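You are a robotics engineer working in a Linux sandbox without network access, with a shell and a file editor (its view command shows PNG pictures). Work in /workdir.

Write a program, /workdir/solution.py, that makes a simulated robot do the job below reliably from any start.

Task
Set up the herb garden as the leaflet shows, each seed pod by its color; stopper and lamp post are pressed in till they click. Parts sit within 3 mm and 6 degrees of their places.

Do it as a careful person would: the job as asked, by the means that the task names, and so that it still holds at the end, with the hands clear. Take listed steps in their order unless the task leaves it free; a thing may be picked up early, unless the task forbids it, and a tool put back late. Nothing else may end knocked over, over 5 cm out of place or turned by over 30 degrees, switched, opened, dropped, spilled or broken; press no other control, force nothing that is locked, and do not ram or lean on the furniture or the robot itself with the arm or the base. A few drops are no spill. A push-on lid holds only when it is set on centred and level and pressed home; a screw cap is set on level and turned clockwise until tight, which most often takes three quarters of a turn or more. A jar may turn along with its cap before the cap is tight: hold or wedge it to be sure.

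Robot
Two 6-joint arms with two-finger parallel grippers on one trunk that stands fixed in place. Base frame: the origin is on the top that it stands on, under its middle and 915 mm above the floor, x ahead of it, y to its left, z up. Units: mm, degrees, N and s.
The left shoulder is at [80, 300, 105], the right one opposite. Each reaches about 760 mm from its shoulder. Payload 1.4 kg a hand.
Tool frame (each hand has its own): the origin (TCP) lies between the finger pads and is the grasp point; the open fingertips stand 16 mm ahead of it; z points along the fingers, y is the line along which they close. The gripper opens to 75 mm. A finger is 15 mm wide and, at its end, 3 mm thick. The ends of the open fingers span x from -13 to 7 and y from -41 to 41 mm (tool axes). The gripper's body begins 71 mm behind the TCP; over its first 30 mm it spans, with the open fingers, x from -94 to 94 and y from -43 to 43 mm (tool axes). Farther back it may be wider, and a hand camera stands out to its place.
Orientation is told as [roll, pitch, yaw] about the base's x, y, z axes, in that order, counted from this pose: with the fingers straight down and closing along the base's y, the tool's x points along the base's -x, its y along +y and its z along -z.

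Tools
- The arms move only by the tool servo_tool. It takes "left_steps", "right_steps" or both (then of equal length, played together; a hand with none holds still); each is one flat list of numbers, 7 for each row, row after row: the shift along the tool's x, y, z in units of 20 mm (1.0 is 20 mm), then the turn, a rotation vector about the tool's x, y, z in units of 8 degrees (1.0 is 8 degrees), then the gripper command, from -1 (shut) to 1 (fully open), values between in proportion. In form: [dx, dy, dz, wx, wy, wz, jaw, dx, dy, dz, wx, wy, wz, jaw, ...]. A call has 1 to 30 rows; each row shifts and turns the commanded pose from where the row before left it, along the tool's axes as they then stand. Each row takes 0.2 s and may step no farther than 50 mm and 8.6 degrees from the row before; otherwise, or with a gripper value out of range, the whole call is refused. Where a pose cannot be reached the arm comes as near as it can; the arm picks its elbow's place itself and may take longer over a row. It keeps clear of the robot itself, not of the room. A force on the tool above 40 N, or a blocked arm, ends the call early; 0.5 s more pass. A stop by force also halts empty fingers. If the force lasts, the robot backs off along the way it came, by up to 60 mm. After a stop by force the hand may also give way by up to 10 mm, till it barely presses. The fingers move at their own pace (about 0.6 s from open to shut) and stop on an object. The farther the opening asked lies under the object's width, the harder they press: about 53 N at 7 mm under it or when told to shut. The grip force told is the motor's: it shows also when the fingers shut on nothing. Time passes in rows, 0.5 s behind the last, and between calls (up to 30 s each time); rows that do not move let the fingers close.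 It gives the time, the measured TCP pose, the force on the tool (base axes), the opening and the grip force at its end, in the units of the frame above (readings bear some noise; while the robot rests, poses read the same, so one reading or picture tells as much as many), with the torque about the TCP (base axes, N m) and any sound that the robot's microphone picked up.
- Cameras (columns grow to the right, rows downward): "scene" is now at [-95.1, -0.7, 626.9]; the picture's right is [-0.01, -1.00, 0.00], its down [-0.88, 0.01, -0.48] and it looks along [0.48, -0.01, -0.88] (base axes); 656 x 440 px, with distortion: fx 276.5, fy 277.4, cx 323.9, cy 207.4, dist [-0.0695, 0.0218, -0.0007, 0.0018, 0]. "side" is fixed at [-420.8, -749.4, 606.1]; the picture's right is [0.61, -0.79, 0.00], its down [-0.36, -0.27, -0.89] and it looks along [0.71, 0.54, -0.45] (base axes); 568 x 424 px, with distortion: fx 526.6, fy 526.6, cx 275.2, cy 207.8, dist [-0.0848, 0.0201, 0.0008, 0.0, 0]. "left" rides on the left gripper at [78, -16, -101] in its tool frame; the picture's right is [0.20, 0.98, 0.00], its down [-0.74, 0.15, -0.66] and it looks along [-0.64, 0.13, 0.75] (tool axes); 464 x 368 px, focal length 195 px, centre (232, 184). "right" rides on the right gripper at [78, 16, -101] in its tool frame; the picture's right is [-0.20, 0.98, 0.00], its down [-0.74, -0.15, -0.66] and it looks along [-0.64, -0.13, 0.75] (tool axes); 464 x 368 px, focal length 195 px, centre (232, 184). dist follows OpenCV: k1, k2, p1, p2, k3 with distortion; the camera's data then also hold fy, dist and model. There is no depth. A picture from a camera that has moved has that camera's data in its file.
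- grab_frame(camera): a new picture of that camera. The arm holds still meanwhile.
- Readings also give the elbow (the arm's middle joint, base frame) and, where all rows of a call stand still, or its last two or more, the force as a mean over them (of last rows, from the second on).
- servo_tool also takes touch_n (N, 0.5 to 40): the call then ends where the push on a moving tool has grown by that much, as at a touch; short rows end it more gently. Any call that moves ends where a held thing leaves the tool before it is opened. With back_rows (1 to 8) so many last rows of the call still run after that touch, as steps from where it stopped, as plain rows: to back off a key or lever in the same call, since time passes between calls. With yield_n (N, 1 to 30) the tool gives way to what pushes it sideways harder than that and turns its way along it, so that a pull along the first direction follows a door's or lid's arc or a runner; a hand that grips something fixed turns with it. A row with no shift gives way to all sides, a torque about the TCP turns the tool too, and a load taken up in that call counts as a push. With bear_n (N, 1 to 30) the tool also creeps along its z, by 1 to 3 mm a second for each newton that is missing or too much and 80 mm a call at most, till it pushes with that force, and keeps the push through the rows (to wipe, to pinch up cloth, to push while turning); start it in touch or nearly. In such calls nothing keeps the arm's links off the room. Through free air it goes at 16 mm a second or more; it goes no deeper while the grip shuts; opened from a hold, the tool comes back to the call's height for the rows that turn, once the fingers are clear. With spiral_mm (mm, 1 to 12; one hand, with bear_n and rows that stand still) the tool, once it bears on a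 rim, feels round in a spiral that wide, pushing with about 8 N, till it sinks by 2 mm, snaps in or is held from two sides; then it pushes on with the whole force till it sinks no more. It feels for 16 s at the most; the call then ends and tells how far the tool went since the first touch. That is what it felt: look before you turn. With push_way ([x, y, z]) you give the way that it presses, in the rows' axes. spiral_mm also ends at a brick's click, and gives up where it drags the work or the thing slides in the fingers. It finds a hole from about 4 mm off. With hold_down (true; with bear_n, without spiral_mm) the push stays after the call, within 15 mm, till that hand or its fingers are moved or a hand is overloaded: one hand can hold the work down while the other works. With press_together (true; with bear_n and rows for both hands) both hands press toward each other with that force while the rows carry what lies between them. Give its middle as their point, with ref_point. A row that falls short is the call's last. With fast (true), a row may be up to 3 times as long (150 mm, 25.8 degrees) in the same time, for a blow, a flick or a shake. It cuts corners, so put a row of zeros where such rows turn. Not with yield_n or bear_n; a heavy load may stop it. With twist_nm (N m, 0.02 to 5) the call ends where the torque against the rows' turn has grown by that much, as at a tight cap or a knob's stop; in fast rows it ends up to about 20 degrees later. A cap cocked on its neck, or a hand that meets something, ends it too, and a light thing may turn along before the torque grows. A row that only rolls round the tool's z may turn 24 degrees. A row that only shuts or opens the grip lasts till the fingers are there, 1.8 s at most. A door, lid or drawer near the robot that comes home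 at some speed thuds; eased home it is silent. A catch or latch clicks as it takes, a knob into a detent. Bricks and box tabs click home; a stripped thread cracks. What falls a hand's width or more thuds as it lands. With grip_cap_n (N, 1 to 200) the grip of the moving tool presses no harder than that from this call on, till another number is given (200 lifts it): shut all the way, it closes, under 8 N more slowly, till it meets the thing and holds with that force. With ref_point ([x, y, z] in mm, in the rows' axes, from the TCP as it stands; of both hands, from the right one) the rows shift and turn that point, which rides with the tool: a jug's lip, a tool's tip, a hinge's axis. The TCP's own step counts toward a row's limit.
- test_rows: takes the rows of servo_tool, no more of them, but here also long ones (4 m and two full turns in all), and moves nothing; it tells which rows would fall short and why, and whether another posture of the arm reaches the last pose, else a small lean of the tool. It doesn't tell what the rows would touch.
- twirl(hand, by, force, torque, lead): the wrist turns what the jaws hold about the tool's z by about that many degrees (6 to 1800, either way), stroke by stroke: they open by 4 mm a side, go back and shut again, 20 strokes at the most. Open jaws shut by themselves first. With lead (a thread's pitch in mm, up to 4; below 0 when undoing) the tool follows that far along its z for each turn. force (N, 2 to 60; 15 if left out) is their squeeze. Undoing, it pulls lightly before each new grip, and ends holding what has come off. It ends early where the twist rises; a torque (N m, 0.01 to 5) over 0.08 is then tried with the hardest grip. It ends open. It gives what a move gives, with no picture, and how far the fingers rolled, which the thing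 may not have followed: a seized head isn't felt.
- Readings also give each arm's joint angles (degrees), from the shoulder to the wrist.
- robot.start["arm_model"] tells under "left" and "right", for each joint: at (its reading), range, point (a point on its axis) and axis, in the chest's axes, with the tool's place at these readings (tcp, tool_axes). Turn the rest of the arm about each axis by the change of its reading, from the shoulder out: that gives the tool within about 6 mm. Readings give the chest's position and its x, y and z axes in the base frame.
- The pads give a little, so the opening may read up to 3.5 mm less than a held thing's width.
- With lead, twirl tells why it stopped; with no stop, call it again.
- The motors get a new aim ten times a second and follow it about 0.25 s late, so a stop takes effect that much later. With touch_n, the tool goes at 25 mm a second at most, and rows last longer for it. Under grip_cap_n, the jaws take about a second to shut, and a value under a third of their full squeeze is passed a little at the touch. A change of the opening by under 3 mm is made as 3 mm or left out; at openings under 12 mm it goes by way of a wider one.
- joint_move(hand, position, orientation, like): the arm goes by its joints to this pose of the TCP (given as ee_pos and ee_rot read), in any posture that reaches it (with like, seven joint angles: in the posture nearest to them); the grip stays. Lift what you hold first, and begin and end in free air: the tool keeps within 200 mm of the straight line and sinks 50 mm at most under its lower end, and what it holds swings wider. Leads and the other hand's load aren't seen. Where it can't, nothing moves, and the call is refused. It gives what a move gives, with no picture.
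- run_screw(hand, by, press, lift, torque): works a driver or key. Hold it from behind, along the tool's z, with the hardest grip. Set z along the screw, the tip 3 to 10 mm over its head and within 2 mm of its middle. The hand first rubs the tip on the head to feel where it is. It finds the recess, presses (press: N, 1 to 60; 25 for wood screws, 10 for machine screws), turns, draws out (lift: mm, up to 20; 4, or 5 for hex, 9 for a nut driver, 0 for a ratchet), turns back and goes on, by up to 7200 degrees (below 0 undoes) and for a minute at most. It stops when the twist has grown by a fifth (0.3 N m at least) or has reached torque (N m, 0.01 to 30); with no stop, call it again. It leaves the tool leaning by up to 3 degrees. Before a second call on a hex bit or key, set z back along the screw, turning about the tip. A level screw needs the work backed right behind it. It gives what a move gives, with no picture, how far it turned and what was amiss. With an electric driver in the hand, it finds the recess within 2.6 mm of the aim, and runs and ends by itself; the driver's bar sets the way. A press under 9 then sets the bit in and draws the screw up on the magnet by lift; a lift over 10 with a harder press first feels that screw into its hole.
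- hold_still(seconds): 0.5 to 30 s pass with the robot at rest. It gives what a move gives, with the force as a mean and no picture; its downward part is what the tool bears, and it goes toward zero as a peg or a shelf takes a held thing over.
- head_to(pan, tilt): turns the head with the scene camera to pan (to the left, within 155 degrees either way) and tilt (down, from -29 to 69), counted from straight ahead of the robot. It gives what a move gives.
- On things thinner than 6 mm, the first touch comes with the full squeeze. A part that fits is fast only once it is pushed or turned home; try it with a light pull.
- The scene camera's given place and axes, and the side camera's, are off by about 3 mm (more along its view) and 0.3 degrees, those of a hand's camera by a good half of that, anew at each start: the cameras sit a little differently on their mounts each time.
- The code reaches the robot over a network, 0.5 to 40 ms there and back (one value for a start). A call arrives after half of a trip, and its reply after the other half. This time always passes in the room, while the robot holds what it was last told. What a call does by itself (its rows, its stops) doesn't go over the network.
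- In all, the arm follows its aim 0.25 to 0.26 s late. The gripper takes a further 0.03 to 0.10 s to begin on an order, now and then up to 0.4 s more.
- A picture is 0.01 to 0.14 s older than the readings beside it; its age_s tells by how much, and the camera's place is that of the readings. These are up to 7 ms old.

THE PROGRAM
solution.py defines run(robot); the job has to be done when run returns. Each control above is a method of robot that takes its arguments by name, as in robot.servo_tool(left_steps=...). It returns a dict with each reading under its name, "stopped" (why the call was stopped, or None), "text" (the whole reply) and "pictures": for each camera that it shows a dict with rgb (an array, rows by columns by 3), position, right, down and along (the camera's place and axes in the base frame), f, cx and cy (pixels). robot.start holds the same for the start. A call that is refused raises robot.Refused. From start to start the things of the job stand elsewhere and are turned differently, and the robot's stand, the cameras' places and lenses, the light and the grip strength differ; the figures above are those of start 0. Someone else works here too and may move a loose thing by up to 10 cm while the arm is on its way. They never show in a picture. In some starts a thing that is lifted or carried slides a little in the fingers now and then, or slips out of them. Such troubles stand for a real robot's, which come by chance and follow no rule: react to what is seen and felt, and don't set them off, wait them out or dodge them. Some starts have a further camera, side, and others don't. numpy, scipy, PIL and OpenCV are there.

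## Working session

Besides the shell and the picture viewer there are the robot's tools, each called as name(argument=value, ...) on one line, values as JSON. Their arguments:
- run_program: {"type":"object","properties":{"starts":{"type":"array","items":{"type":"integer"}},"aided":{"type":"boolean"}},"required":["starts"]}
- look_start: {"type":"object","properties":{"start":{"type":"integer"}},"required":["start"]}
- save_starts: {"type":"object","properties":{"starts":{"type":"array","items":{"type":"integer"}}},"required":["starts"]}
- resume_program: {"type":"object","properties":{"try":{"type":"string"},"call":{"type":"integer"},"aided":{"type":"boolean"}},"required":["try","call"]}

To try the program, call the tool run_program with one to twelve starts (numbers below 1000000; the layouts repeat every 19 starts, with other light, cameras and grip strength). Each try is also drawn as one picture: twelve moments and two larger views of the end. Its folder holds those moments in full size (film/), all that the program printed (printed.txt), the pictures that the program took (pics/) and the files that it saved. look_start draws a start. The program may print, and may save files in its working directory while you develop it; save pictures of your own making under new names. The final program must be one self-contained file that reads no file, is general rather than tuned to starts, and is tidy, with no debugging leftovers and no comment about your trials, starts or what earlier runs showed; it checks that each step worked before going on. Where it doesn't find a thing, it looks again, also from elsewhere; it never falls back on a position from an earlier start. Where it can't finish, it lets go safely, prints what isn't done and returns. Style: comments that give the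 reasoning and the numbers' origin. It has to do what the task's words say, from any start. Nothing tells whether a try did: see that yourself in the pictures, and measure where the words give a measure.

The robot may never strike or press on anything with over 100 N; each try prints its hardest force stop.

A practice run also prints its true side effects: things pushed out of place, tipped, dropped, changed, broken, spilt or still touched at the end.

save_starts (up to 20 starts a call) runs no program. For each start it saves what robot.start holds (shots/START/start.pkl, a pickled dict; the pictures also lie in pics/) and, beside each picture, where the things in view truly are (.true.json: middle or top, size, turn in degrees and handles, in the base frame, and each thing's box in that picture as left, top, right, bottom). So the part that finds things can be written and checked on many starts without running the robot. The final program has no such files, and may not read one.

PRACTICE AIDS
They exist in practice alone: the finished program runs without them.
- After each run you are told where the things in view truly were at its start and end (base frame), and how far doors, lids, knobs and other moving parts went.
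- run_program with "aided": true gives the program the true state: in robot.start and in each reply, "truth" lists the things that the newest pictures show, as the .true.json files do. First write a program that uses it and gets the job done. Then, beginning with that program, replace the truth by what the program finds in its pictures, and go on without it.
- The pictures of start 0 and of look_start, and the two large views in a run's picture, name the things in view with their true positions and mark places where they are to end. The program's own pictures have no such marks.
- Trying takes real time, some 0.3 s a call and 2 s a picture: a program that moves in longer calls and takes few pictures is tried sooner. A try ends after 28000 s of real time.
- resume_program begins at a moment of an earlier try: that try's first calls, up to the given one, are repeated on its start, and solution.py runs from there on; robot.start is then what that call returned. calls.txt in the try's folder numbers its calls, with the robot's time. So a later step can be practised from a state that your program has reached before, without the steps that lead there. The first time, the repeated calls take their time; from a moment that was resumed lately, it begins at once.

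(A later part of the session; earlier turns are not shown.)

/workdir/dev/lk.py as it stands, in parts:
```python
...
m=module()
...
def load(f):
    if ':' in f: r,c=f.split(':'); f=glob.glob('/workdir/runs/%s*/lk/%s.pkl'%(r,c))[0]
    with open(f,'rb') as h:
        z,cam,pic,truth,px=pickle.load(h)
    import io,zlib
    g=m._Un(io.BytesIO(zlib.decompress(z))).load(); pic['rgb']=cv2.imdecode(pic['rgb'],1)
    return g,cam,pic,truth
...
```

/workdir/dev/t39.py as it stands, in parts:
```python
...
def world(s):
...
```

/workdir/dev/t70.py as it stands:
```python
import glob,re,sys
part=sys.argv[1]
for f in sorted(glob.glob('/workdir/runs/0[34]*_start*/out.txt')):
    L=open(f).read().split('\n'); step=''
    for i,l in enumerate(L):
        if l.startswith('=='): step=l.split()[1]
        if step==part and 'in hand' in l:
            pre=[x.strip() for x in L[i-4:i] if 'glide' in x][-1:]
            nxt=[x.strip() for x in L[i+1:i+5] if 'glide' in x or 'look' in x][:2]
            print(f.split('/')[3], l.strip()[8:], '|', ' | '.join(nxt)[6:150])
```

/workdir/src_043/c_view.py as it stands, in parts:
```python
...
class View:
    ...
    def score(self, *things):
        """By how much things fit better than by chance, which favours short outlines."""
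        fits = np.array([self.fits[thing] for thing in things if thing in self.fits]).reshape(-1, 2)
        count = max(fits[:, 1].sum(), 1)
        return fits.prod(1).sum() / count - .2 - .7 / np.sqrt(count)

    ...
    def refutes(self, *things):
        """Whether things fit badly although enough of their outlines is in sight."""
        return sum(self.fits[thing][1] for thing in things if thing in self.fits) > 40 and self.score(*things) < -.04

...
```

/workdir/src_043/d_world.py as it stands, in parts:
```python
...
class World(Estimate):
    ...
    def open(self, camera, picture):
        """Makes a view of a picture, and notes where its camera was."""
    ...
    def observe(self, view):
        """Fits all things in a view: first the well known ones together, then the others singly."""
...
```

```bash
cd /workdir; cat src/d_world.py
```

```text
# ----------------------------------------------------------------- the world

def spreads(shift, height, tilt, yaw):
    return np.array([shift, shift, height, tilt, tilt, yaw], float)


SWAY = spreads(1.6, 1.6, .4, .4)  # the part of a hand's error that changes with the posture
SHOVE = spreads(8, 0, 0, 5)  # the tank slides at 2 or 3 N, so a part that meets it may push it so far


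class Node:
    """A frame whose pose within its parent is estimated: a thing, a hand or a camera."""

    def __init__(self, name, slot, parent, local):
        self.name, self.slot, self.parent, self.local = name, slot, parent, local
        self.blocks = SHAPES.get(name, [])
        self.round = name.split()[-1] in ('pod', 'dome', 'stopper', 'dipstick')
        self.located = False
        self.home = None  # where it stood loose before it was lifted
        self.slack = None  # spreads and axes of a shift that may have happened unseen
        self.basis = np.eye(6)  # turns the node's six unknowns into a step of its pose

    def shift(self, step):
        self.local = self.local @ nudge(step)

    @property
    def pose(self):
        return self.local if self.parent is None else self.parent.pose @ self.local

    @property
    def place(self):
        return self.pose[:3, 3]

    @property
    def lineage(self):
        return [self] + (self.parent.lineage if self.parent else [])

    @property
    def radius(self):
        return max(length(block.rim).max() for block in self.blocks)


class Joints(Node):
    """An arm's tool frame. Its six unknowns are the errors of the joints' readings."""

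    def __init__(self, name, slot, parent, local):
        super().__init__(name, slot, parent, local)
        self.arm, self.errors, self.read = None, np.zeros(6), local

    def shift(self, step):
        self.errors = self.errors + step
        self.local, jacobian, _ = self.arm.forward(self.arm.joints + self.errors)
        self.basis = np.kron(np.eye(2), self.local[:3, :3].T) @ jacobian


class Estimate:
    """A Kalman filter over a tree of frames. Its state is a small step of each."""

    def __init__(self):
        self.nodes, self.covariance = [], np.zeros((0, 0))

    def add(self, name, parent=None, local=np.eye(4), spread=np.zeros(6), kind=Node):
        count = len(self.covariance)
        self.nodes.append(kind(name, slice(count, count + 6), parent, local))
        self.covariance = np.pad(self.covariance, (0, 6))
        self.loosen(self.nodes[-1], spread)
        return self.nodes[-1]

    def loosen(self, node, spread, axes=np.eye(4)):
        """Admits that a node may have moved, along axes given in its own frame."""
        step = adjoint(axes) * spread
        self.covariance[node.slot, node.slot] += step @ step.T

    def fade(self, node, share):
        """Keeps only a share of what is known of a node's step from its parent."""
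        node.local = nudge(share * six(node.local))
        self.covariance[node.slot] *= share
        self.covariance[:, node.slot] *= share

    def put(self, node, parent, local, spread):
        """Forgets a node's pose and begins anew."""
        self.fade(node, 0)
        node.parent, node.local, node.located = parent, local, True
        self.loosen(node, spread)

    def save(self):
        return self.covariance.copy(), [dict(vars(node)) for node in self.nodes]

    def restore(self, saved):
        self.covariance = saved[0].copy()
        for node, state in zip(self.nodes, saved[1]):
            vars(node).update(state)

    def relative(self, node, other):
        """How the state moves a node against another, in the node's own axes."""
        rows, back = np.zeros((6, len(self.covariance))), inv(node.pose)
        for sign, chain in ((1, node.lineage), (-1, other.lineage if other else [])):
            for link in chain:
                rows[:, link.slot] += sign * adjoint(back @ link.pose) @ link.basis
        return rows

    def doubt(self, node, other):
        """The standard deviations of a node's pose against another."""
        rows = self.relative(node, other)
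        return np.sqrt(np.diag(rows @ self.covariance @ rows.T).clip(0))

    def attach(self, node, parent):
        """From now on a node rides with another."""
        change = np.eye(len(self.covariance))
        change[node.slot] = self.relative(node, parent)
        self.covariance = change @ self.covariance @ change.T
        node.parent, node.local = parent, inv(parent.pose) @ node.pose if parent else node.pose

    def update(self, rows, noise, information, evidence):
        """Takes in evidence on rows @ state + noise, given in information form."""
        prior = rows @ self.covariance @ rows.T + noise
        gain = self.covariance @ rows.T @ inv(np.eye(len(rows)) + information @ prior)
        step = gain @ evidence
        self.covariance -= gain @ information @ rows @ self.covariance
        self.covariance = (self.covariance + self.covariance.T) / 2
        for node in self.nodes:
            node.shift(step[node.slot])

    def constrain(self, node, other, mark, other_mark, spread):
        """Takes in that a frame marked on a node meets one marked on another, along its own axes."""
        information = np.diag(1 / np.square(spread))
        offset = six(inv(node.pose @ mark) @ other.pose @ other_mark)
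        self.update(adjoint(inv(mark)) @ self.relative(node, other), np.zeros((6, 6)), information, information @ offset)


class World(Estimate):
    """Where the things, hands and cameras are, as far as the pictures have shown."""

    def __init__(self, start, arms):
        super().__init__()
        self.arms, self.random = arms, np.random.default_rng(0)
        self.told, self.cameras, self.hands, self.counter = {}, {}, {}, {}
        self.told['scene'] = self.add('told')
        # The cameras' errors are the ones that the robot's description gives.
        self.cameras['scene'] = self.add('camera', self.told['scene'], spread=spreads(2.5, 4, .3, .3))
        self.mounts = {}
        for side, arm in arms.items():
            self.hands[side] = self.add('hand', self.add_joints(arm), spread=SWAY)
            self.mounts[side] = inv(arm.read) @ View(start['pictures'][side]).told
            self.cameras[side] = self.add('camera', self.hands[side], self.mounts[side], spreads(1.4, 2.2, .2, .2))
        self.things = [self.add(name) for name in [*SHAPES, *['dome'] * 4]]

    def add_joints(self, arm):
        """Adds an arm with its lasting errors, whose kinds and sizes were fitted to many pictures.

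        It stands tipped back and sags at the shoulder. Each joint reads off by a constant,
        and a shift of the whole arm makes up for that where the TCP is straight ahead.
        """
        foot = frame(arm.pivots[0])
        stand = self.add('stand', None, foot @ frame(turn=(0, -1, 0)) @ inv(foot))
        joints = self.told[arm.side] = self.add('joints', stand, arm.pose, kind=Joints)
        joints.arm = arm
        joints.shift(np.array([0, .85, .15, 0, 0, 0]))
        ahead = hand_pose((400, arm.pivots[0, 1], 110), 0, 0)
        errors = np.zeros((len(self.covariance), 6))
        errors[joints.slot] = np.diag([.6, .3, .4, 2.8, 2, 3.2])
        errors[stand.slot][:3] = -arm.forward(arm.solve(ahead)[0])[1][:3] @ errors[joints.slot]
        self.covariance += errors @ errors.T
        self.loosen(stand, spreads(2.5, 2, .35, .1), frame(ahead[:3, 3]))
        return joints

    def __getitem__(self, name):
        return next(thing for thing in self.things if thing.name == name)

    @property
    def known(self):
        return [thing for thing in self.things if thing.located]

    def riders(self, thing):
        """A thing and all that has been put into it."""
        return [other for other in self.known if thing in other.lineage]

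    def follow_arms(self):
        """Takes over the arms' readings. A hand's error drifts as the arm travels."""
        for side, arm in self.arms.items():
            way = six(inv(self.told[side].read) @ arm.pose)
            self.told[side].read = arm.pose
            self.told[side].shift(0)
            share = np.exp(-(length(way[:3]) + 4 * length(way[3:])) / 400)
            self.fade(self.hands[side], share)
            self.loosen(self.hands[side], SWAY * np.sqrt(1 - share ** 2))

    def joints_for(self, side, poses):
        """The joint angles to be read when a hand truly has these poses, and the misses."""
        arm, told = self.arms[side], self.told[side]
        true, miss = arm.solve(inv(told.parent.pose) @ poses @ inv(self.hands[side].local), spare=-3)
        read, further = arm.solve(arm.forward(true - told.errors)[0])
        return read, miss + further

    def hand_at(self, side, joints):
        """Where a hand truly is at these joint angles."""
        told = self.told[side]
        return told.parent.pose @ self.arms[side].forward(joints + told.errors)[0] @ self.hands[side].local

    def open(self, camera, picture):
        """Makes a view of a picture, and notes where its camera was."""
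        view = View(picture)
        view.camera, view.name = self.cameras[camera], camera
        if camera == 'scene':
            self.told[camera].local = view.told
            self.loosen(view.camera, spreads(.2, .2, .03, .03))
        else:
            self.arms[camera].settle(view.told @ inv(self.mounts[camera]))
        self.follow_arms()
        bare = np.mgrid[0:450:15, -600:600:15, :1].reshape(3, -1).T.astype(float)
        for thing in self.known:
            bare = bare[thing.blocks[0].distance(at(inv(thing.pose), bare)) > 15]
        bare = at(inv(view.camera.pose), bare)
        bare = bare[in_sight(view, self.screens(view), bare)]
        if len(bare) > 60 or camera not in self.counter:
            self.counter[camera] = np.median(view.image[view.lookup(view.pixels(bare))], 0)
        view.counter = self.counter[camera]
        return view

    def robot_hulls(self, side, joints=None):
        """Corners of the convex pieces of an arm, as it stands or at these joint angles."""
        arm = self.arms[side]
        joints = arm.joints if joints is None else joints
        hand, pivots = self.hand_at(side, joints), arm.forward(joints)[2]
        ball = unit(np.array([way for way in itertools.product((-1., 0, 1), repeat=3) if any(way)]))
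        links = [np.vstack([pivots[a] + radius * ball, pivots[b] + radius * ball])
                 for a, b, radius in ((0, 2, 55), (2, 3, 45), (3, 5, 45))]
        return [at(hand, hull) for hull in hand_hulls(arm.width, side)] + links

    def screens(self, view, apart=None):
        """What may hide things in a view, as planes in the camera's frame."""
        eye, found = view.camera.pose, []
        for side in self.arms:
            for hull in self.robot_hulls(side):
                planes = ConvexHull(at(inv(eye), hull)).equations * (1, 1, 1, -1)
                planes[:, 3] += 2  # the hull's own edge must not be taken for a thing's
                if (planes[:, 3] < 0).any():  # else the camera is inside it
                    found.append((planes, 0))
        for thing in self.known:
            pose = inv(eye) @ thing.pose
            for block in thing.blocks:
                if block.solid and thing is not apart:
                    normals = block.planes[:, :3] @ pose[:3, :3].T
                    found.append((np.c_[normals, block.planes[:, 3] + normals @ pose[:3, 3]], 1.5 + 2 * block.bevel))
        return found

    def outline(self, view, thing):
        return Outline(view, thing.blocks, inv(view.camera.pose) @ thing.pose, self.screens(view, thing))

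    def observe(self, view):
        """Fits all things in a view: first the well known ones together, then the others singly."""
        tank = self['tank']
        loose = [thing for thing in self.known if thing.slack or self.doubt(thing, tank)[:2].max() > 3]
        settled = [thing for thing in self.known if thing not in loose]
        slacks = [(self.hands[view.name], 3 * SWAY, np.eye(4))] if view.name in self.hands else []
        self.weigh(view, settled, slacks + [(tank, SHOVE, np.eye(4))] * (tank in settled))
        for thing in sorted(loose, key=lambda thing: -thing.radius):
            self.weigh(view, [thing], [(thing, *thing.slack)] if thing.slack else [])

    def weigh(self, view, things, slacks):
        """Fits things, and lets a node be farther off than thought if they then fit clearly better."""
        before = self.save()
        self.align(view, things)
        for node, spread, axes in slacks:
            score, fits, best = view.score(*things), dict(view.fits), self.save()
            if node in fits or not node.blocks:
                self.restore(before)
                self.loosen(node, spread, axes)
                if self.align(view, things) and view.score(*things) > score + .06:
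                    note('      weigh', node.name, '%.2f -> %.2f' % (score, view.score(*things)))
                    continue
                self.restore(best)
                view.fits = fits

    def align(self, view, things, again=True):
        """Fits the outlines of things to a view's edges, learns from it and tells whether they fit."""
        outlines = {thing: self.outline(view, thing) for thing in things}
        outlines = {thing: line for thing, line in outlines.items() if line.weights.sum() > max(5, line.whole / 10)}
        if not outlines:
            return False
        poses = [inv(view.camera.pose) @ thing.pose for thing in outlines]
        lines = list(outlines.values())
        # Each thing has seven unknowns: a step of its pose, and how far its edges seem
        # to lie outside it, as blur and glare make them do. A fit is never perfect, so
        # each view adds an error of its own, of about a tenth of a pixel.
        rows = np.vstack([np.pad(self.relative(thing, view.camera), ((0, 1), (0, 0))) for thing in outlines])
        noise = np.diag(np.concatenate([[*[.08 + .1 * pose[2, 3] / view.focal[0]] * 3, .1, .1, .1, .25]
                                        for pose in poses]) ** 2)
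        prior = rows @ self.covariance @ rows.T + noise
        steps = self.guess(view, lines, prior)
        moved = max(length(line.motion @ step[:6]).mean() for line, step in zip(lines, steps))
        for width in (1.8, 1.2, .8):
            information, evidence = np.zeros_like(prior), np.zeros_like(steps)
            matches = []
            for line, pose, step in zip(lines, poses, steps):
                line.place(pose @ nudge(step[:6]))
                slope = np.c_[(line.normals[:, None] @ line.motion)[:, 0], np.ones(len(line.points))]
                places, strengths = view.crossings(line, round(2 * width) + 1)
                matches.append((slope, places + (slope[:, :6] @ step[:6])[:, None], strengths))
            for _ in range(4):
                for i, (line, (slope, places, strengths)) in enumerate(zip(lines, matches)):
                    misses = places - (slope @ steps[i])[:, None]
                    pull = strengths / (1 + (misses / width) ** 2) ** 2
                    best = np.arange(len(pull)), pull.argmax(1)
                    weights = line.weights * pull[best]
                    # An edge is placed to 0.3 pixels, but a long one no better than 40 points.
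                    weights *= min(1, 40 / max(weights.sum(), 1)) / .3 ** 2
                    information[7 * i:7 * i + 7, 7 * i:7 * i + 7] = slope.T @ (weights[:, None] * slope)
                    evidence[i] = slope.T @ (weights * places[best])
                steps = (prior @ np.linalg.solve(np.eye(len(prior)) + information @ prior, evidence.ravel())).reshape(-1, 7)
        fits = {thing: (np.average(view.edginess(line, line.pixels, 1), weights=line.weights), line.weights.sum())
                for thing, line in outlines.items()}
        view.fits.update(fits)
        if not view.confirms(*things):
            return False  # any few that seem to fit do so by chance
        trusted = np.repeat([score > FAINT for score, _ in fits.values()], 7)
        covariance = self.covariance.copy()
        self.update(rows, noise, information * trusted, evidence.ravel() * trusted)
        if again and moved > 3:
            # What hides what has changed with so long a step: fit once more from here.
            self.covariance = covariance
            return self.align(view, things, again=False)
        return True

    def guess(self, view, lines, prior):
        """The steps that put outlines roughly on their edges, found by trying many."""
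        sizes, ways = np.linalg.eigh(prior)
        root = ways * np.sqrt(sizes.clip(0))
        stride = 1 + sum(len(line.points) for line in lines) // 400
        motions = [line.motion @ root[7 * i:7 * i + 6] for i, line in enumerate(lines)]
        # Only the few ways that shift pixels noticeably need to be tried.
        flow = np.concatenate(motions).reshape(-1, len(root))
        shifts, ways = np.linalg.eigh(flow.T @ flow / len(flow) * 2)
        ways = ways[:, shifts > .4 ** 2][:, -6:]
        if not ways.size:
            return np.zeros((len(lines), 7))
        reach = np.sqrt(shifts[-ways.shape[1]:])
        tries = self.random.normal(size=(int(np.clip(150 * np.prod(reach.clip(1)), 150, 2500)), len(reach))) * 1.3
        tries[0] = 0
        for blur in (3, 2, 1, 1):
            if blur == 1 or reach[-1] > blur:
                score = -(tries ** 2).sum(1) / 2
                total = sum(line.weights.sum() for line in lines)
                for line, motion in zip(lines, motions):
                    pixels = line.pixels + np.moveaxis(motion @ ways @ tries.T, -1, 0)
                    score += view.likeness(line, pixels, blur) @ line.weights * min(1, 30 / total)
                best = tries[np.argsort(-score)[:8]]
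                jitter = self.random.normal(size=(30, *best.shape)) * np.minimum(.6 * blur / reach, .5)
                tries = np.vstack([best, *(best + jitter)])
        return (root @ ways @ best[0]).reshape(-1, 7)

    def rate(self, view, thing, poses):
        """For each of some poses of a thing: how clearly its edges show in a view, summed, and over how many points."""
        back, screens = inv(view.camera.pose), self.screens(view, thing)
        lines = [Outline(view, thing.blocks, back @ pose, screens) for pose in poses]
        return np.array([(view.edginess(line, line.pixels, 1) @ line.weights, line.weights.sum()) for line in lines])

    def support(self, places):
        """The height at which a loose thing stands at each of these places."""
        heights = np.zeros(len(places))
        for name, height in (('mat', TRAY_TOP), ('board', TRAY_TOP)):
            tray = self[name]
            if tray.located:
                heights[tray.blocks[0].distance(at(inv(tray.pose), np.c_[places[:, :2], 3 + 0 * heights])) < 0] = height
        return heights

    def search(self, view, thing, centre, reach):
        """The likeliest upright pose of a thing within reach of a place, and its score."""
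        back = inv(view.camera.pose)
        blocks = thing.blocks + [block.moved(at(inv(thing.pose), rider.place))
                                 for rider in self.riders(thing) if rider is not thing for block in rider.blocks]
        yaw, swing = (yaw_of(thing.pose), 40) if thing.located else (0, 90)
        scale = length(at(back, centre)) / view.focal[0]  # mm a pixel
        coarse = int(np.clip(thing.radius / scale / 10, 1, 5))
        step = 1.6 * coarse * scale
        turn = 0 if thing.round else min(np.degrees(step / thing.radius), 12)
        grid = np.arange(-reach, reach, step)
        tries = np.array(list(itertools.product(grid, grid, np.arange(-swing, swing, turn) if turn else [0])))
        tries = tries[length(tries[:, :2]) < reach] + (*centre[:2], yaw)
        jitter = np.array([step, step, turn]) / 2
        others = [other for other in self.known if thing not in other.lineage and other.name not in BESIDE
                  and other.parent not in self.hands.values()]
        for blur in (coarse, (coarse + 1) // 2, 1, 1):
            feet = np.c_[tries[:, :2], self.support(tries) * (thing.name not in ('mat', 'board'))]
            keep = (feet[:, 0] > 100) & (feet[:, 0] < BACK + 20) & view.shows(at(back, feet))
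            for other in others:
                keep &= other.blocks[0].distance(at(inv(other.pose), feet) * (1, 1, 0) + (0, 0, other.blocks[0].top)) > 6
            tries, feet = tries[keep], feet[keep]
            if not len(tries):
                return None, 0
            # An outline changes slowly with the pose, so tries that lie near share one.
            scores = np.zeros(len(tries))
            _, groups = np.unique(np.round(tries / (.25 * scale * view.focal[0], .25 * scale * view.focal[0], 20)), axis=0, return_inverse=True)
            for group in range(groups.max() + 1):
                chosen = np.flatnonzero(groups == group)
                middle = back @ flat(*feet[chosen].mean(0), tries[chosen, 2].mean())
                line = Outline(view, blocks, middle)
                line.keep(slice(None, None, 1 + len(line.points) // (60 if blur > 1 else 150)))
                line.place(middle)
                spin = np.exp(1j * np.radians(tries[chosen, 2:])) * (line.points[:, 0] + 1j * line.points[:, 1])
                points = at(back, np.stack(np.broadcast_arrays(spin.real, spin.imag, line.points[:, 2]), -1) + feet[chosen, None])
                scores[chosen] = view.likeness(line, view.pixels(points), blur) * view.shows(points) @ line.weights / line.weights.sum()
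            order = np.argsort(-scores)[:25]
            found = flat(*feet[order[0]], tries[order[0], 2]), scores[order[0]]
            tries = np.vstack([tries[order], *(tries[order] + self.random.normal(size=(25, len(order), 3)) * jitter)])
            jitter = jitter / 2
        return found


FAINT, CLEAR = .25, .35
BESIDE = ('mat', 'board')
```

```bash
cd /workdir; python dev/t70.py dipstick | cut -c1-190 | awk '{print}' | grep -c .; python dev/t70.py dipstick | grep -E "mat" | cut -c1-190; python dev/t70.py dipstick | tail -24 | cut -c1-170; cat src/c_view.py | sed -n 1,200p; cat dev/hook.py
```

```text
92
041_start206 [-0.5  0.2 -0.5  0.1  0.3 -0.2] | [-1.4  0.  -2.4  0.   0.1  0. ] [ 0.1  0.3 -3. ] | look 107 left dipstick 0.55 | all 0.55
041_start207 [-0.4  0.2 -1.1  0.1  0.3 -0.4] | [-1.8  0.3 -2.2 -0.1 -0.4  0.1] [ 0.2 -0.  -3.2] | look 88 left dipstick 0.57 | all 0.56
041_start208 [-0.5 -0.3 -0.2 -0.2  0.2 -0.1] | [-0.8 -0.  -1.8 -0.  -0.3  0. ] [-0.  -0.1 -3. ] | look 91 left dipstick 0.53 | all 0.56
041_start209 [-0.1 -0.2 -0.6 -0.   0.1  0. ] | [ 0.4 -0.4  0.8  0.  -0.  -0. ] [ 0.1 -0.1 -2.8] | look 103 left dipstick 0.53 | all 0.44
041_start210 [-0.6  0.6  0.3  0.3  0.2  0.2] | [-1.9  0.2 -2.8 -0.1 -0.6  0.1] [-0.5 -0.3 -3.1] | look 88 left dipstick 0.58 | all 0.58
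041_start211 [-0.4 -0.2 -0.1 -0.   0.1 -0.1] | [ 0.2 -0.1 -0.6 -0.1 -0.5  0. ] [ 0.3 -0.9 -3. ] | look 88 left dipstick 0.53 | all 0.54
042_start119 [ 0.1 -0.6  0.8 -0.3 -0.2  0. ] | [-0.4  0.1 -0.8 -0.1 -0.4  0. ] [-0.3  0.1 -3.2] | look 93 left dipstick 0.60 | all 0.57
042_start200 [-0.3  0.2 -0.   0.2  0.6 -0.1] | [-1.   0.3 -0.6 -0.1 -0.2  0.1] [ 0.1  0.1 -3.4] | look 89 left dipstick 0.58 | all 0.57
042_start203 [ 0.5 -0.6 -0.  -0.3  0.3 -0.1] | [-1.4 -0.3 -1.4 -0.1 -0.3  0.1] [ 0.   0.4 -3.3] | look 87 left dipstick 0.58 | all 0.57
042_start209 [ 0.6 -0.6  0.3 -0.2  0.1 -0.1] | [-1.1  0.1 -2.7 -0.  -0.1  0. ] [-0.3 -0.1 -3.2] | look 92 left dipstick 0.57 | all 0.55
042_start210 [-0.6 -0.4 -0.7 -0.1  0.5  0.1] | [-2.4  0.4 -1.6 -0.1 -0.3  0. ] [-0.1 -0.1 -3.6] | look 89 left dipstick 0.55 | all 0.58
042_start45 [ 1.5  0.7  1.1  0.2 -0.2  0.3] | [-1.2  0.1 -0.7 -0.  -0.4  0. ] [ 0.1  0.1 -3.3] | look 90 left dipstick 0.59 | all 0.56
043_start200 [-0.9  1.  -0.3  0.6  0.4  0.2] | [-0.1 -0.1 -1.2 -0.  -0.1  0. ] [ 0.3 -0.1 -3.5] | look 89 left dipstick 0.58 | all 0.57
043_start202 [1.3 0.5 1.1 0.3 0.  0.3] | [-1.4  0.5  0.5 -0.  -0.   0. ] [ 0.2 -0.4 -3.1] | look 88 left dipstick 0.55 | all 0.55
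043_start203 [-0.5 -0.2 -0.9 -0.2  0.5 -0.1] | [-0.7 -0.2 -1.9 -0.  -0.1  0. ] [ 0.1  0.  -3.1] | look 89 left dipstick 0.58 | all 0.55
043_start208 [-0.3  0.3 -0.1  0.2  0.1  0.2] | [ 1.6 -0.2  1.6  0.   0.1  0. ] [ 0.4  0.  -2.7] | look 89 left dipstick 0.55 | all 0.56
043_start209 [ 1.1  0.2  0.6  0.2 -0.5 -0. ] | [ 0.1  1.2 -0.7 -0.  -0.  -0. ] [-0.2 -0.3 -2.9] | look 100 left dipstick 0.58 | all 0.51
043_start212 [ 0.6  0.1  0.1  0.1 -0.5 -0.1] | [-1.7  0.1 -2.8 -0.  -0.2  0. ] [ 0.1 -0.1 -3.2] | look 78 left dipstick 0.54 | all 0.54
043_start213 [ 0.5 -0.2 -0.2 -0.1  0.1 -0. ] | [-0.4 -0.2 -1.9 -0.1 -0.2  0. ] [ 0.5  0.  -3.2] | look 87 left dipstick 0.56 | all 0.57
043_start214 [ 0.8  0.4  0.7  0.3 -0.1 -0. ] | [-0.3  0.1  0.2 -0.  -0.2  0. ] [-0.1 -0.  -3. ] | look 87 left dipstick 0.62 | all 0.57
043_start215 [-1.   0.7  0.4  0.4  0.3  0.1] | [ 0.  -0.   0.3 -0.  -0.1  0. ] [ 0.4 -0.3 -3.1] | look 89 left dipstick 0.59 | all 0.56
043_start216 [ 1.4 -0.1  1.7 -0.1 -0.1  0. ] | [-0.6 -0.  -1.  -0.1 -0.2  0. ] [ 0.  -0.1 -3.3] | look 91 left dipstick 0.55 | all 0.53
043_start217 [ 1.1  0.8  1.5  0.3 -0.2  0.1] | [ 1.3 -0.  -1.5  0.  -0.   0. ] [ 0.   0.1 -3. ] | look 90 left dipstick 0.54 | all 0.55
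043_start218 [-0.8 -1.  -0.6 -0.3  0.2 -0.1] | [-1.6  0.1 -2.4 -0.  -0.3  0. ] [ 0.3  0.2 -3.6] | look 89 left dipstick 0.54 | all 0.56


# ------------------------------------------------------------------ pictures

# Colours in View.image's channels, less the counter's colour, which takes out the
# exposure and the colour cast. They are medians over pictures under many lights.
TONES = {'white': (0, -.09, -.14), 'black': (-1.2, -.05, -.12), 'slate': (-.6, -.06, -.12),
         'steel': (-.2, -.02, -.1), 'glass': (-.2, -.02, -.1), 'mat': (-.3, -.19, -.03),
         'wood': (-.32, .22, .32), 'teal': (-.63, -.73, -.49), 'orange': (-.36, .35, .38),
         'green': (-.76, -.5, .13), 'red': (-.95, .87, .36), 'yellow': (-.33, .12, .65),
         'purple': (-.74, .33, -.33), 'blue': (-.7, -.36, -.51)}


def blurred(image, sigma):
    return cv2.GaussianBlur(image, (0, 0), sigma)


class View:
    """A picture, prepared for finding edges and colours. Points are in the camera's frame."""

    def __init__(self, picture):
        self.told = from_axes(picture['position'], [picture['right'], picture['down'], picture['along']])
        self.focal = np.array([picture['f'], picture.get('fy', picture['f'])])
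        self.centre = np.array([picture['cx'], picture['cy']]) - .5
        self.dist = picture.get('dist')
        self.rgb = picture['rgb']
        self.size = np.array(self.rgb.shape[1::-1])
        # Logarithms make an edge equally strong in sun and shade. The three channels
        # are lightness, red against green, and yellow against blue.
        logs = np.log(blurred(self.rgb.astype(np.float32), .6) + 25)
        self.image = logs @ np.array([[.3, 1, .4], [.5, -1, .4], [.2, 0, -.8]], np.float32)
        self.counter = None  # the counter's colour, once it has been read off
        self.maps = {}
        self.fits = {}  # for each fitted thing: how clearly its edges show, and how many points

    def score(self, *things):
        """By how much things fit better than by chance, which favours short outlines."""
        fits = np.array([self.fits[thing] for thing in things if thing in self.fits]).reshape(-1, 2)
        count = max(fits[:, 1].sum(), 1)
        return fits.prod(1).sum() / count - .2 - .7 / np.sqrt(count)

    def confirms(self, *things):
        return self.score(*things) > 0

    def refutes(self, *things):
        """Whether things fit badly although enough of their outlines is in sight."""
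        return sum(self.fits[thing][1] for thing in things if thing in self.fits) > 40 and self.score(*things) < -.04

    def pixels(self, points):
        x, y = (points[..., i] / np.maximum(points[..., 2], 1) for i in (0, 1))
        if self.dist is not None:
            k1, k2, p1, p2, _ = self.dist
            r2 = np.minimum(x * x + y * y, 4)
            gain = 1 + k1 * r2 + k2 * r2 * r2
            x, y = (x * gain + 2 * p1 * x * y + p2 * (r2 + 2 * x * x),
                    y * gain + 2 * p2 * x * y + p1 * (r2 + 2 * y * y))
        return np.stack([x, y], -1) * self.focal + self.centre

    def shows(self, points):
        pixels = self.pixels(points)
        return ((pixels > 4) & (pixels < self.size - 5)).all(-1) & (points[..., 2] > 20)

    def lookup(self, pixels):
        """Row and column of the nearest pixels, to index a map with."""
        index = np.clip(pixels + .5, 0, self.size - 1).astype(int)
        return index[..., 1], index[..., 0]

    def edge_map(self, blur):
        """How clearly an edge faces each of eight ways at each pixel; 0 on speckle."""
        if blur not in self.maps:
            image = blurred(self.image, blur / 2)
            dx, dy = (cv2.Sobel(image, -1, *way) * max(1, blur / 2) / 8 for way in ((1, 0), (0, 1)))
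            rise = np.array([length(dx * np.cos(a) + dy * np.sin(a)) for a in np.arange(8) * np.pi / 8], np.float32)
            rise -= np.roll(rise, 4, 0)
            self.maps[blur] = np.array([blurred(layer / (abs(layer) + .04), blur * .7) for layer in rise])
        return self.maps[blur]

    def tone_map(self, tone):
        """How well each pixel has a colour, from 0 to 1. Strong colours vary more."""
        if tone not in self.maps:
            mean = np.array(TONES[tone])
            spread = np.array([.35, 0, 0]) + np.array([0, 1, 1]) * (.07 + .25 * length(mean[1:]))
            self.maps[tone] = np.exp(-length((self.image - self.counter - mean) / spread) ** 2 / 2)
        return self.maps[tone]

    def edginess(self, outline, pixels, blur):
        """How clearly an edge runs along an outline at each of these pixels."""
        way = np.round(np.arctan2(outline.normals[:, 1], outline.normals[:, 0]) * 8 / np.pi).astype(int) % 8
        return self.edge_map(blur)[(way, *self.lookup(pixels))]

    def likeness(self, outline, pixels, blur):
        """How much the picture looks like an outline at these pixels, in edges and colour."""
        score = self.edginess(outline, pixels, blur)
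        for tone in set(outline.tones) - {''}:
            own = outline.tones == tone
            step = (1 + blur) * outline.normals[own]
            inside, outside = (self.tone_map(tone)[self.lookup(pixels[..., own, :] + way * step)] for way in (-1, 1))
            score[..., own] = score[..., own] * (.4 + .6 * inside) + .5 * (inside - outside) + .3 * (inside - .5)
        return score

    def crossings(self, outline, reach):
        """Offsets and strengths of the edges that cross the normals of an outline."""
        offsets = np.arange(-reach - 1, reach + 1.01, .5)
        normals, profile = outline.normals[:, None], 0
        for aside in (-1.2, 0, 1.2):
            grid = outline.pixels[:, None] + offsets[:, None] * normals + aside * normals[..., ::-1] * (1, -1)
            profile += cv2.remap(self.image, grid.astype(np.float32), None, cv2.INTER_CUBIC,
                                 borderMode=cv2.BORDER_REPLICATE) / 3
        change = profile[:, 2:] - profile[:, :-2]
        rise = length(change) * (change[..., 0] * outline.shades[:, None] <= 0)
        before, here, after = rise[:, :-2], rise[:, 1:-1], rise[:, 2:]
        peak = (here > before) & (here >= after) & (here > .015)
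        # A parabola through three samples places the peak between them.
        places = offsets[2:-2] + (before - after) / 4 / np.where(peak, before - 2 * here + after, -1)
        return places, np.where(peak, here / (here + .05), 0)


class Outline:
    """The edges of a shape that a camera can see, at a pose in the camera's frame."""

    def __init__(self, view, blocks, pose, screens=()):
        eye = inv(pose)[:3, 3]
        columns = []
        for block in blocks:
            points, along, out, shades = block.outline(eye)
            keep = np.ones(len(points), bool)
            for other in blocks:
                if other.solid and other is not block and not (block.hole and other.holds(block)):
                    keep &= ~behind(other.planes, eye, points, 1.5 + 2 * other.bevel)
            extra = np.full(len(points), block.spacing), np.full(len(points), block.tone or '', 'U8')
            columns.append([column[keep] for column in (points, along, out, shades, *extra)])
        self.view = view
        self.points, self.along, self.out, self.shades, self.spacings, self.tones = map(np.concatenate, zip(*columns))
        self.place(pose)
        self.whole = self.weights.sum()
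        if screens:
            self.keep(in_sight(view, screens, at(pose, self.points)))
            self.place(pose)

    def keep(self, chosen):
        for name in ('points', 'along', 'out', 'shades', 'spacings', 'tones'):
            setattr(self, name, getattr(self, name)[chosen])

    def place(self, pose):
        """Projects the points, and notes how their pixels move with a step of the pose."""
        seen = at(pose, self.points)
        self.pixels = self.view.pixels(seen)
        shift = np.stack([(self.view.pixels(seen + .1 * axis) - self.pixels) / .1 for axis in pose[:3, :3].T], -1)
        self.motion = np.concatenate([shift, np.radians(np.cross(self.points[:, None], shift))], -1)
        along, out = ((shift @ way[..., None])[..., 0] for way in (self.along, self.out))
        across = unit(along)[:, ::-1] * (1, -1)
        self.normals = across * np.sign((across * out).sum(1))[:, None]
        # Points less than 3 pixels apart tell much the same, so they share one weight.
        self.weights = np.minimum(length(along) * self.spacings / 3, 1)


def in_sight(view, screens, points):
    """Which points are in the picture and not hidden. A screen is (planes, depth)."""
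    clear = view.shows(points)
    for planes, depth in screens:
        clear[clear] = ~behind(planes, np.zeros(3), points[clear], depth)
    return clear


# ---- development hook (not part of the final program)
import io as _io, zlib as _zl, pickle as _pickle, time as _time, os as _os, traceback as _tb
np.set_printoptions(precision=1, suppress=True, linewidth=170)
_out = None
def note(*a):
    print(*a, file=_out, flush=True)
class _Pk(_pickle.Pickler):
    def persistent_id(s, o):
        if o is REC: return 'robot'
        if isinstance(o, type) and o.__name__ in globals() and globals()[o.__name__] is o and o.__module__ == Gardener.__module__: return 'c:' + o.__name__
        if isinstance(o, Node) and 0: return None
        if isinstance(o, Step): return 'p:%d' % STEPS.index(o)
        if type(o) is list and len(o) and type(o[0]) is Block: return 's:' + next(k for k, v in SHAPES.items() if v is o)
    def reducer_override(s, o):
        if type(o).__module__ == Gardener.__module__ and type(o).__name__ in ('Gardener', 'Arm', 'World', 'Node', 'Joints', 'Thing'):
            return object.__new__, (type(o),), o.__dict__
        return NotImplemented
class _Un(_pickle.Unpickler):
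    def persistent_load(s, p): return REC if p == 'robot' else globals()[p[2:]] if p[0] == 'c' else STEPS[int(p[2:])] if p[0] == 'p' else SHAPES[p[2:]]
def checkpoint(g, tag=None):
    n = BASE + REC.n
    try:
        with open('state_%d.pkl' % n, 'wb') as f: _Pk(f).dump(g)
    except Exception as e: note('no checkpoint', e)
    note('## call', n, 't %.0f' % (_time.time() - T0))
    if STOP is not None and len(g.done) >= STOP: raise SystemExit
class _Rec:
    def __init__(s, robot):
        s.r = robot; s.start = robot.start; s.Refused = robot.Refused; s.n = 0; s.truth = None
    def __getattr__(s, name):
        def call(**k):
            s.n += 1
            r = getattr(s.r, name)(**k); s.last = r
            if name == 'grab_frame': s.truth = r.get('truth'); s.tn = s.n
            extra = [l for l in r['text'].split('\n') if not l.startswith(('t:', 'left_', 'right_', 'chest', 'head pan', 'left joints', 'right joints')) and l]
            if extra and name != 'grab_frame': note('      text:', ' | '.join(extra)[:400])
            return r
        return call
_look = Gardener.look
def _seen(g, camera, *a, **k):
    n = BASE + REC.n + 1; _os.makedirs('lk', exist_ok=True)
    b = _io.BytesIO(); _Pk(b).dump(g)
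    v = _look(g, camera, *a, **k)
    p = dict(REC.last['pictures'][camera]); p['rgb'] = cv2.imencode('.jpg', p['rgb'], [cv2.IMWRITE_JPEG_QUALITY, 96, cv2.IMWRITE_JPEG_SAMPLING_FACTOR, cv2.IMWRITE_JPEG_SAMPLING_FACTOR_444])[1]
    px = np.vstack([np.zeros((0, 2))] + [g.world.outline(v, t).pixels for t in g.world.known]).astype(np.float32)
    with open('lk/%d.pkl' % n, 'wb') as f: _pickle.dump((_zl.compress(b.getvalue(), 3), camera, p, REC.truth, px), f)
    REC.view = v
    note('   look %d %s' % (n, camera), ' '.join('%s %.2f' % (t.name.split()[0], s) for t, (s, w) in v.fits.items() if s < .25 and w > 25 or t.parent in g.world.hands.values()), '| all %.2f' % (sum(s * w for s, w in v.fits.values()) / max(1, sum(w for s, w in v.fits.values()))))
    return v
Gardener.look = _seen
_run = run
def run(robot):
    global _out, REC, T0, BASE
    _out = open('out.txt', 'w'); REC = _Rec(robot); T0 = _time.time(); c = _time.process_time(); BASE = 0
    try:
        if RESUME and robot.start['t'] > 1:
            BASE = int(RESUME.split('_')[-1][:-4]); g = _Un(open(RESUME, 'rb')).load()
            globals().get('FIX', id)(g)
            work(g)
        else: _run(REC)
    except SystemExit: pass
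    except Exception: note(_tb.format_exc()); print(_tb.format_exc()[-400:])
    finally: print('calls', REC.n, 'real %.0f cpu %.0f' % (_time.time() - T0, _time.process_time() - c))

def _show(e, tag):
    extra = ''
    if REC.truth and REC.n == REC.tn:
        t = [x for x in REC.truth if e.part.name.split()[-1] in x['name']]
        t = min(t, key=lambda x: length(np.array(x['centre']) - e.part.place), default=None)
        if t: extra = 'TRUE %s z%d t%d y%d' % (t['centre'][:2], t['foot_top_z'][0], t['tilt'], t['yaw'] + 90)
    if tag in ('released', 'UNSEEN'): extra += ' sc%.2f' % REC.view.score(e.part)
    note('  ', tag, e.offset, e.arm.force, extra)
Errand.show = _show
```

```bash
cd /workdir; cat src/a_geometry.py; cat build.py; cat dev/lk.py; ls shots | tr '\n' ' '; ls shots/5 shots/5/pics 2>/dev/null
```

```text
"""Sets up the herb garden: pump, deck, dipstick, stopper, pods, domes, post, hood.

The arms' readings are millimetres and degrees off, and the fits are about a
millimetre, so the cameras do the measuring. Every thing is a few simple blocks
whose outlines are fitted to the edges in the pictures. One Kalman filter keeps
the poses of all things, hands and cameras, so that a held part is known relative
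to its seat. Each part is then looked at, gripped, lined up over its seat, lowered
by feel, let go and looked at again.

Units are mm, degrees and N. Poses are 4 x 4 matrices. A thing's own frame has its
origin in the middle of its foot, x toward its back, y to its left and z up.
"""
import contextlib
import functools
import itertools
from typing import NamedTuple

import cv2
import numpy as np
from scipy.spatial import ConvexHull
from scipy.spatial.transform import Rotation

UP = np.array([0., 0., 1.])
HAND_DOWN = np.diag([-1., 1., -1., 1.])  # the tool's axes at roll = pitch = yaw = 0
SIGN, OTHER = {'left': 1, 'right': -1}, {'left': 'right', 'right': 'left'}
inv = np.linalg.inv


# ------------------------------------------------------------------ geometry

def length(v):
    return np.linalg.norm(v, axis=-1)


def unit(v):
    return v / np.maximum(length(v), 1e-9)[..., None]


def frame(place=(0, 0, 0), turn=(0, 0, 0)):
    """The pose at a place, turned by a rotation vector."""
    pose = np.eye(4)
    pose[:3, :3] = cv2.Rodrigues(np.radians(np.array(turn, float)))[0]
    pose[:3, 3] = place
    return pose


def flat(x=0, y=0, z=0, yaw=0):
    return frame((x, y, z), (0, 0, yaw))


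def from_axes(place, axes):
    """The pose with these three axes, which may be rounded."""
    u, _, vt = np.linalg.svd(np.transpose(axes))
    pose = frame(place)
    pose[:3, :3] = u @ vt
    return pose


def six(pose):
    """Place and rotation vector of a pose, or of each of a stack of poses."""
    turn = Rotation.from_matrix(pose[..., :3, :3]).as_rotvec(degrees=True)
    return np.concatenate([pose[..., :3, 3], turn], -1)


def nudge(step):
    """The inverse of six()."""
    return frame(step[:3], step[3:])


def at(pose, points):
    """Points of a frame, told in the frame that its pose is given in."""
    points = np.asarray(points, float)
    moved = points @ np.swapaxes(pose[..., :3, :3], -1, -2)
    return moved + (pose[..., None, :3, 3] if points.ndim > 1 else pose[..., :3, 3])


def skew(v):
    return np.array([[0, -v[2], v[1]], [v[2], 0, -v[0]], [-v[1], v[0], 0]])


def adjoint(pose):
    """Turns a small step of a frame into the same motion told in the outer frame."""
    turn = pose[:3, :3]
    return np.block([[turn, np.radians(skew(pose[:3, 3]) @ turn)], [0 * turn, turn]])


def yaw_of(pose):
    return np.degrees(np.arctan2(pose[1, 0], pose[0, 0]))


def tilt_of(pose):
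    return np.degrees(np.arccos(np.clip(pose[2, 2], -1, 1)))


def wrap(angle, period=360):
    return (angle + period / 2) % period - period / 2


def raised(pose, height):
    return flat(z=height) @ pose


def hand_pose(place, yaw, lean):
    """A hand that heads along yaw, its fingers leaning forward from straight down."""
    return flat(*place, yaw) @ frame(turn=(0, -lean, 0)) @ HAND_DOWN
#!/usr/bin/env python
# build.py [final] [stop=N] [resume=RUN:CALL]
import sys,glob,re
opt=dict(a.split('=') if '=' in a else (a,1) for a in sys.argv[1:])
s=''.join(open(f).read() for f in sorted(glob.glob('/workdir/src/[a-z]_*.py')))
if 'final' in opt:
    s=''.join(l for l in s.splitlines(True) if not re.match(r'\s*(note|checkpoint|self\.show)\(',l))
else:
    res=None
    if 'resume' in opt:
        r,c=opt['resume'].split(':');res=glob.glob('/workdir/runs/%s*'%r)[0]+'/state_%s.pkl'%c
    s+=open('/workdir/dev/hook.py').read()+'STOP=%s\nRESUME=%r\n'%(opt.get('stop'),res)
    if 'exp' in opt: s+=open('/workdir/dev/%s.py'%opt['exp']).read()
open('/workdir/solution.py','w').write(s);compile(s,'solution.py','exec');print(len(s.splitlines()),'lines')
# loads today's sources and the dumped looks
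import sys,glob,pickle,types,re,numpy as np,cv2
def module():
    src=''.join(open(f).read() for f in sorted(glob.glob('/workdir/src/[a-z]_*.py')))+open('/workdir/dev/hook.py').read()
    m=types.ModuleType('<run_path>'); sys.modules['<run_path>']=m; exec(compile(src,'src','exec'),m.__dict__); m.REC=None; m._out=sys.stdout
    return m
m=module()
def files(run): return sorted(glob.glob('/workdir/runs/%s*/lk/*.pkl'%run),key=lambda f:(f.split('/')[3],int(f.split('/')[-1][:-4])))
def load(f):
    if ':' in f: r,c=f.split(':'); f=glob.glob('/workdir/runs/%s*/lk/%s.pkl'%(r,c))[0]
    with open(f,'rb') as h:
        z,cam,pic,truth,px=pickle.load(h)
    import io,zlib
    g=m._Un(io.BytesIO(zlib.decompress(z))).load(); pic['rgb']=cv2.imdecode(pic['rgb'],1)
    return g,cam,pic,truth
def overlay(g,v,k=3):
    im=cv2.resize(v.rgb[:,:,::-1],None,fx=k,fy=k,interpolation=cv2.INTER_CUBIC)
    for t in g.world.known:
        for u in g.world.outline(v,t).pixels: cv2.circle(im,tuple(np.round(((u+.5)*k-.5)*16).astype(int)),14,(255,0,255),-1,cv2.LINE_AA,4)
    return im if v.name=='scene' else im[::-1,::-1].copy()
0 1 10 1001 11 12 123456 13 14 15 16 17 18 19 2 2002 3 3003 38 4 40004 5 50005 6 60006 7 700007 8 800008 9 900009 shots/5:
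pics
start.pkl

shots/5/pics:
000_left.json
000_left.png
000_left.true.json
000_right.json
000_right.png
000_right.true.json
000_scene.json
000_scene.png
000_scene.true.json
000_side.json
000_side.png
000_side.true.json
```

```bash
cd /workdir/dev; cat > t71.py <<'E'
from lk import *
import io
m._out=io.StringIO()
for f in sorted(glob.glob('/workdir/runs/043_start*/out.txt')):
    L=open(f).read().split('\n'); step=''
    for i,l in enumerate(L):
        if l.startswith('=='): step=l.split()[1]
        if step in('post','dipstick') and 'in hand' in l:
            n=[x for x in L[i+1:i+5] if 'look' in x][0].split()[1]
            run=f.split('/')[3]
            g,cam,pic,truth=load(run+':'+n)
            v=g.world.open(cam,pic); g.world.observe(v)
            mat=g.world['mat']
            print(run,step,n,np.round(v.fits.get(mat,(0,0)),2).tolist(),'%.2f'%v.score(mat),v.refutes(mat))
E
python t71.py
cat > t72.py <<'E'
import cv2,glob,numpy as np,json
ims=[]
for s in range(19):
    # right-hand close-ups are not at hand for all; use the scene picture
    im=cv2.imread('/workdir/shots/%d/pics/000_scene.png'%s)
    h,w=im.shape[:2]
    ims.append(cv2.resize(im[0:int(h*.36),int(w*.28):int(w*.72)],(462,254),interpolation=cv2.INTER_CUBIC))
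ims.append(ims[0]*0)
cv2.imwrite('/workdir/v/a.png',np.vstack([np.hstack(ims[i:i+4]) for i in range(0,20,4)]))
E
python t72.py && echo ok
```

```text
043_start200 dipstick 89 [0.5, 120.83] 0.23 False
043_start200 post 419 [0.44, 69.33] 0.15 False
043_start202 dipstick 88 [0.47, 119.38] 0.21 False
043_start202 post 429 [0.35, 56.3] 0.06 False
043_start203 dipstick 89 [0.51, 119.27] 0.25 False
043_start203 post 443 [0.44, 80.59] 0.16 False
043_start208 dipstick 89 [0.51, 110.12] 0.25 False
043_start208 post 434 [0.4, 70.74] 0.12 False
043_start209 dipstick 100 [0.46, 113.89] 0.20 False
043_start209 post 458 [0.04, 106.11] -0.23 True
043_start212 dipstick 78 [0.48, 111.98] 0.22 False
043_start212 post 434 [0.39, 74.58] 0.11 False
043_start213 dipstick 87 [0.5, 120.71] 0.23 False
043_start213 post 435 [0.38, 70.77] 0.10 False
043_start214 dipstick 87 [0.5, 119.08] 0.23 False
043_start214 post 417 [0.38, 83.29] 0.11 False
043_start215 dipstick 89 [0.48, 119.71] 0.21 False
043_start215 post 445 [0.41, 72.87] 0.13 False
043_start216 dipstick 91 [0.47, 117.92] 0.20 False
043_start216 post 437 [0.36, 79.33] 0.08 False
043_start217 dipstick 90 [0.52, 110.35] 0.26 False
043_start217 post 447 [0.41, 69.27] 0.12 False
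043_start218 dipstick 89 [0.51, 113.39] 0.24 False
043_start218 post 516 [0.37, 35.61] 0.05 False
ok
```

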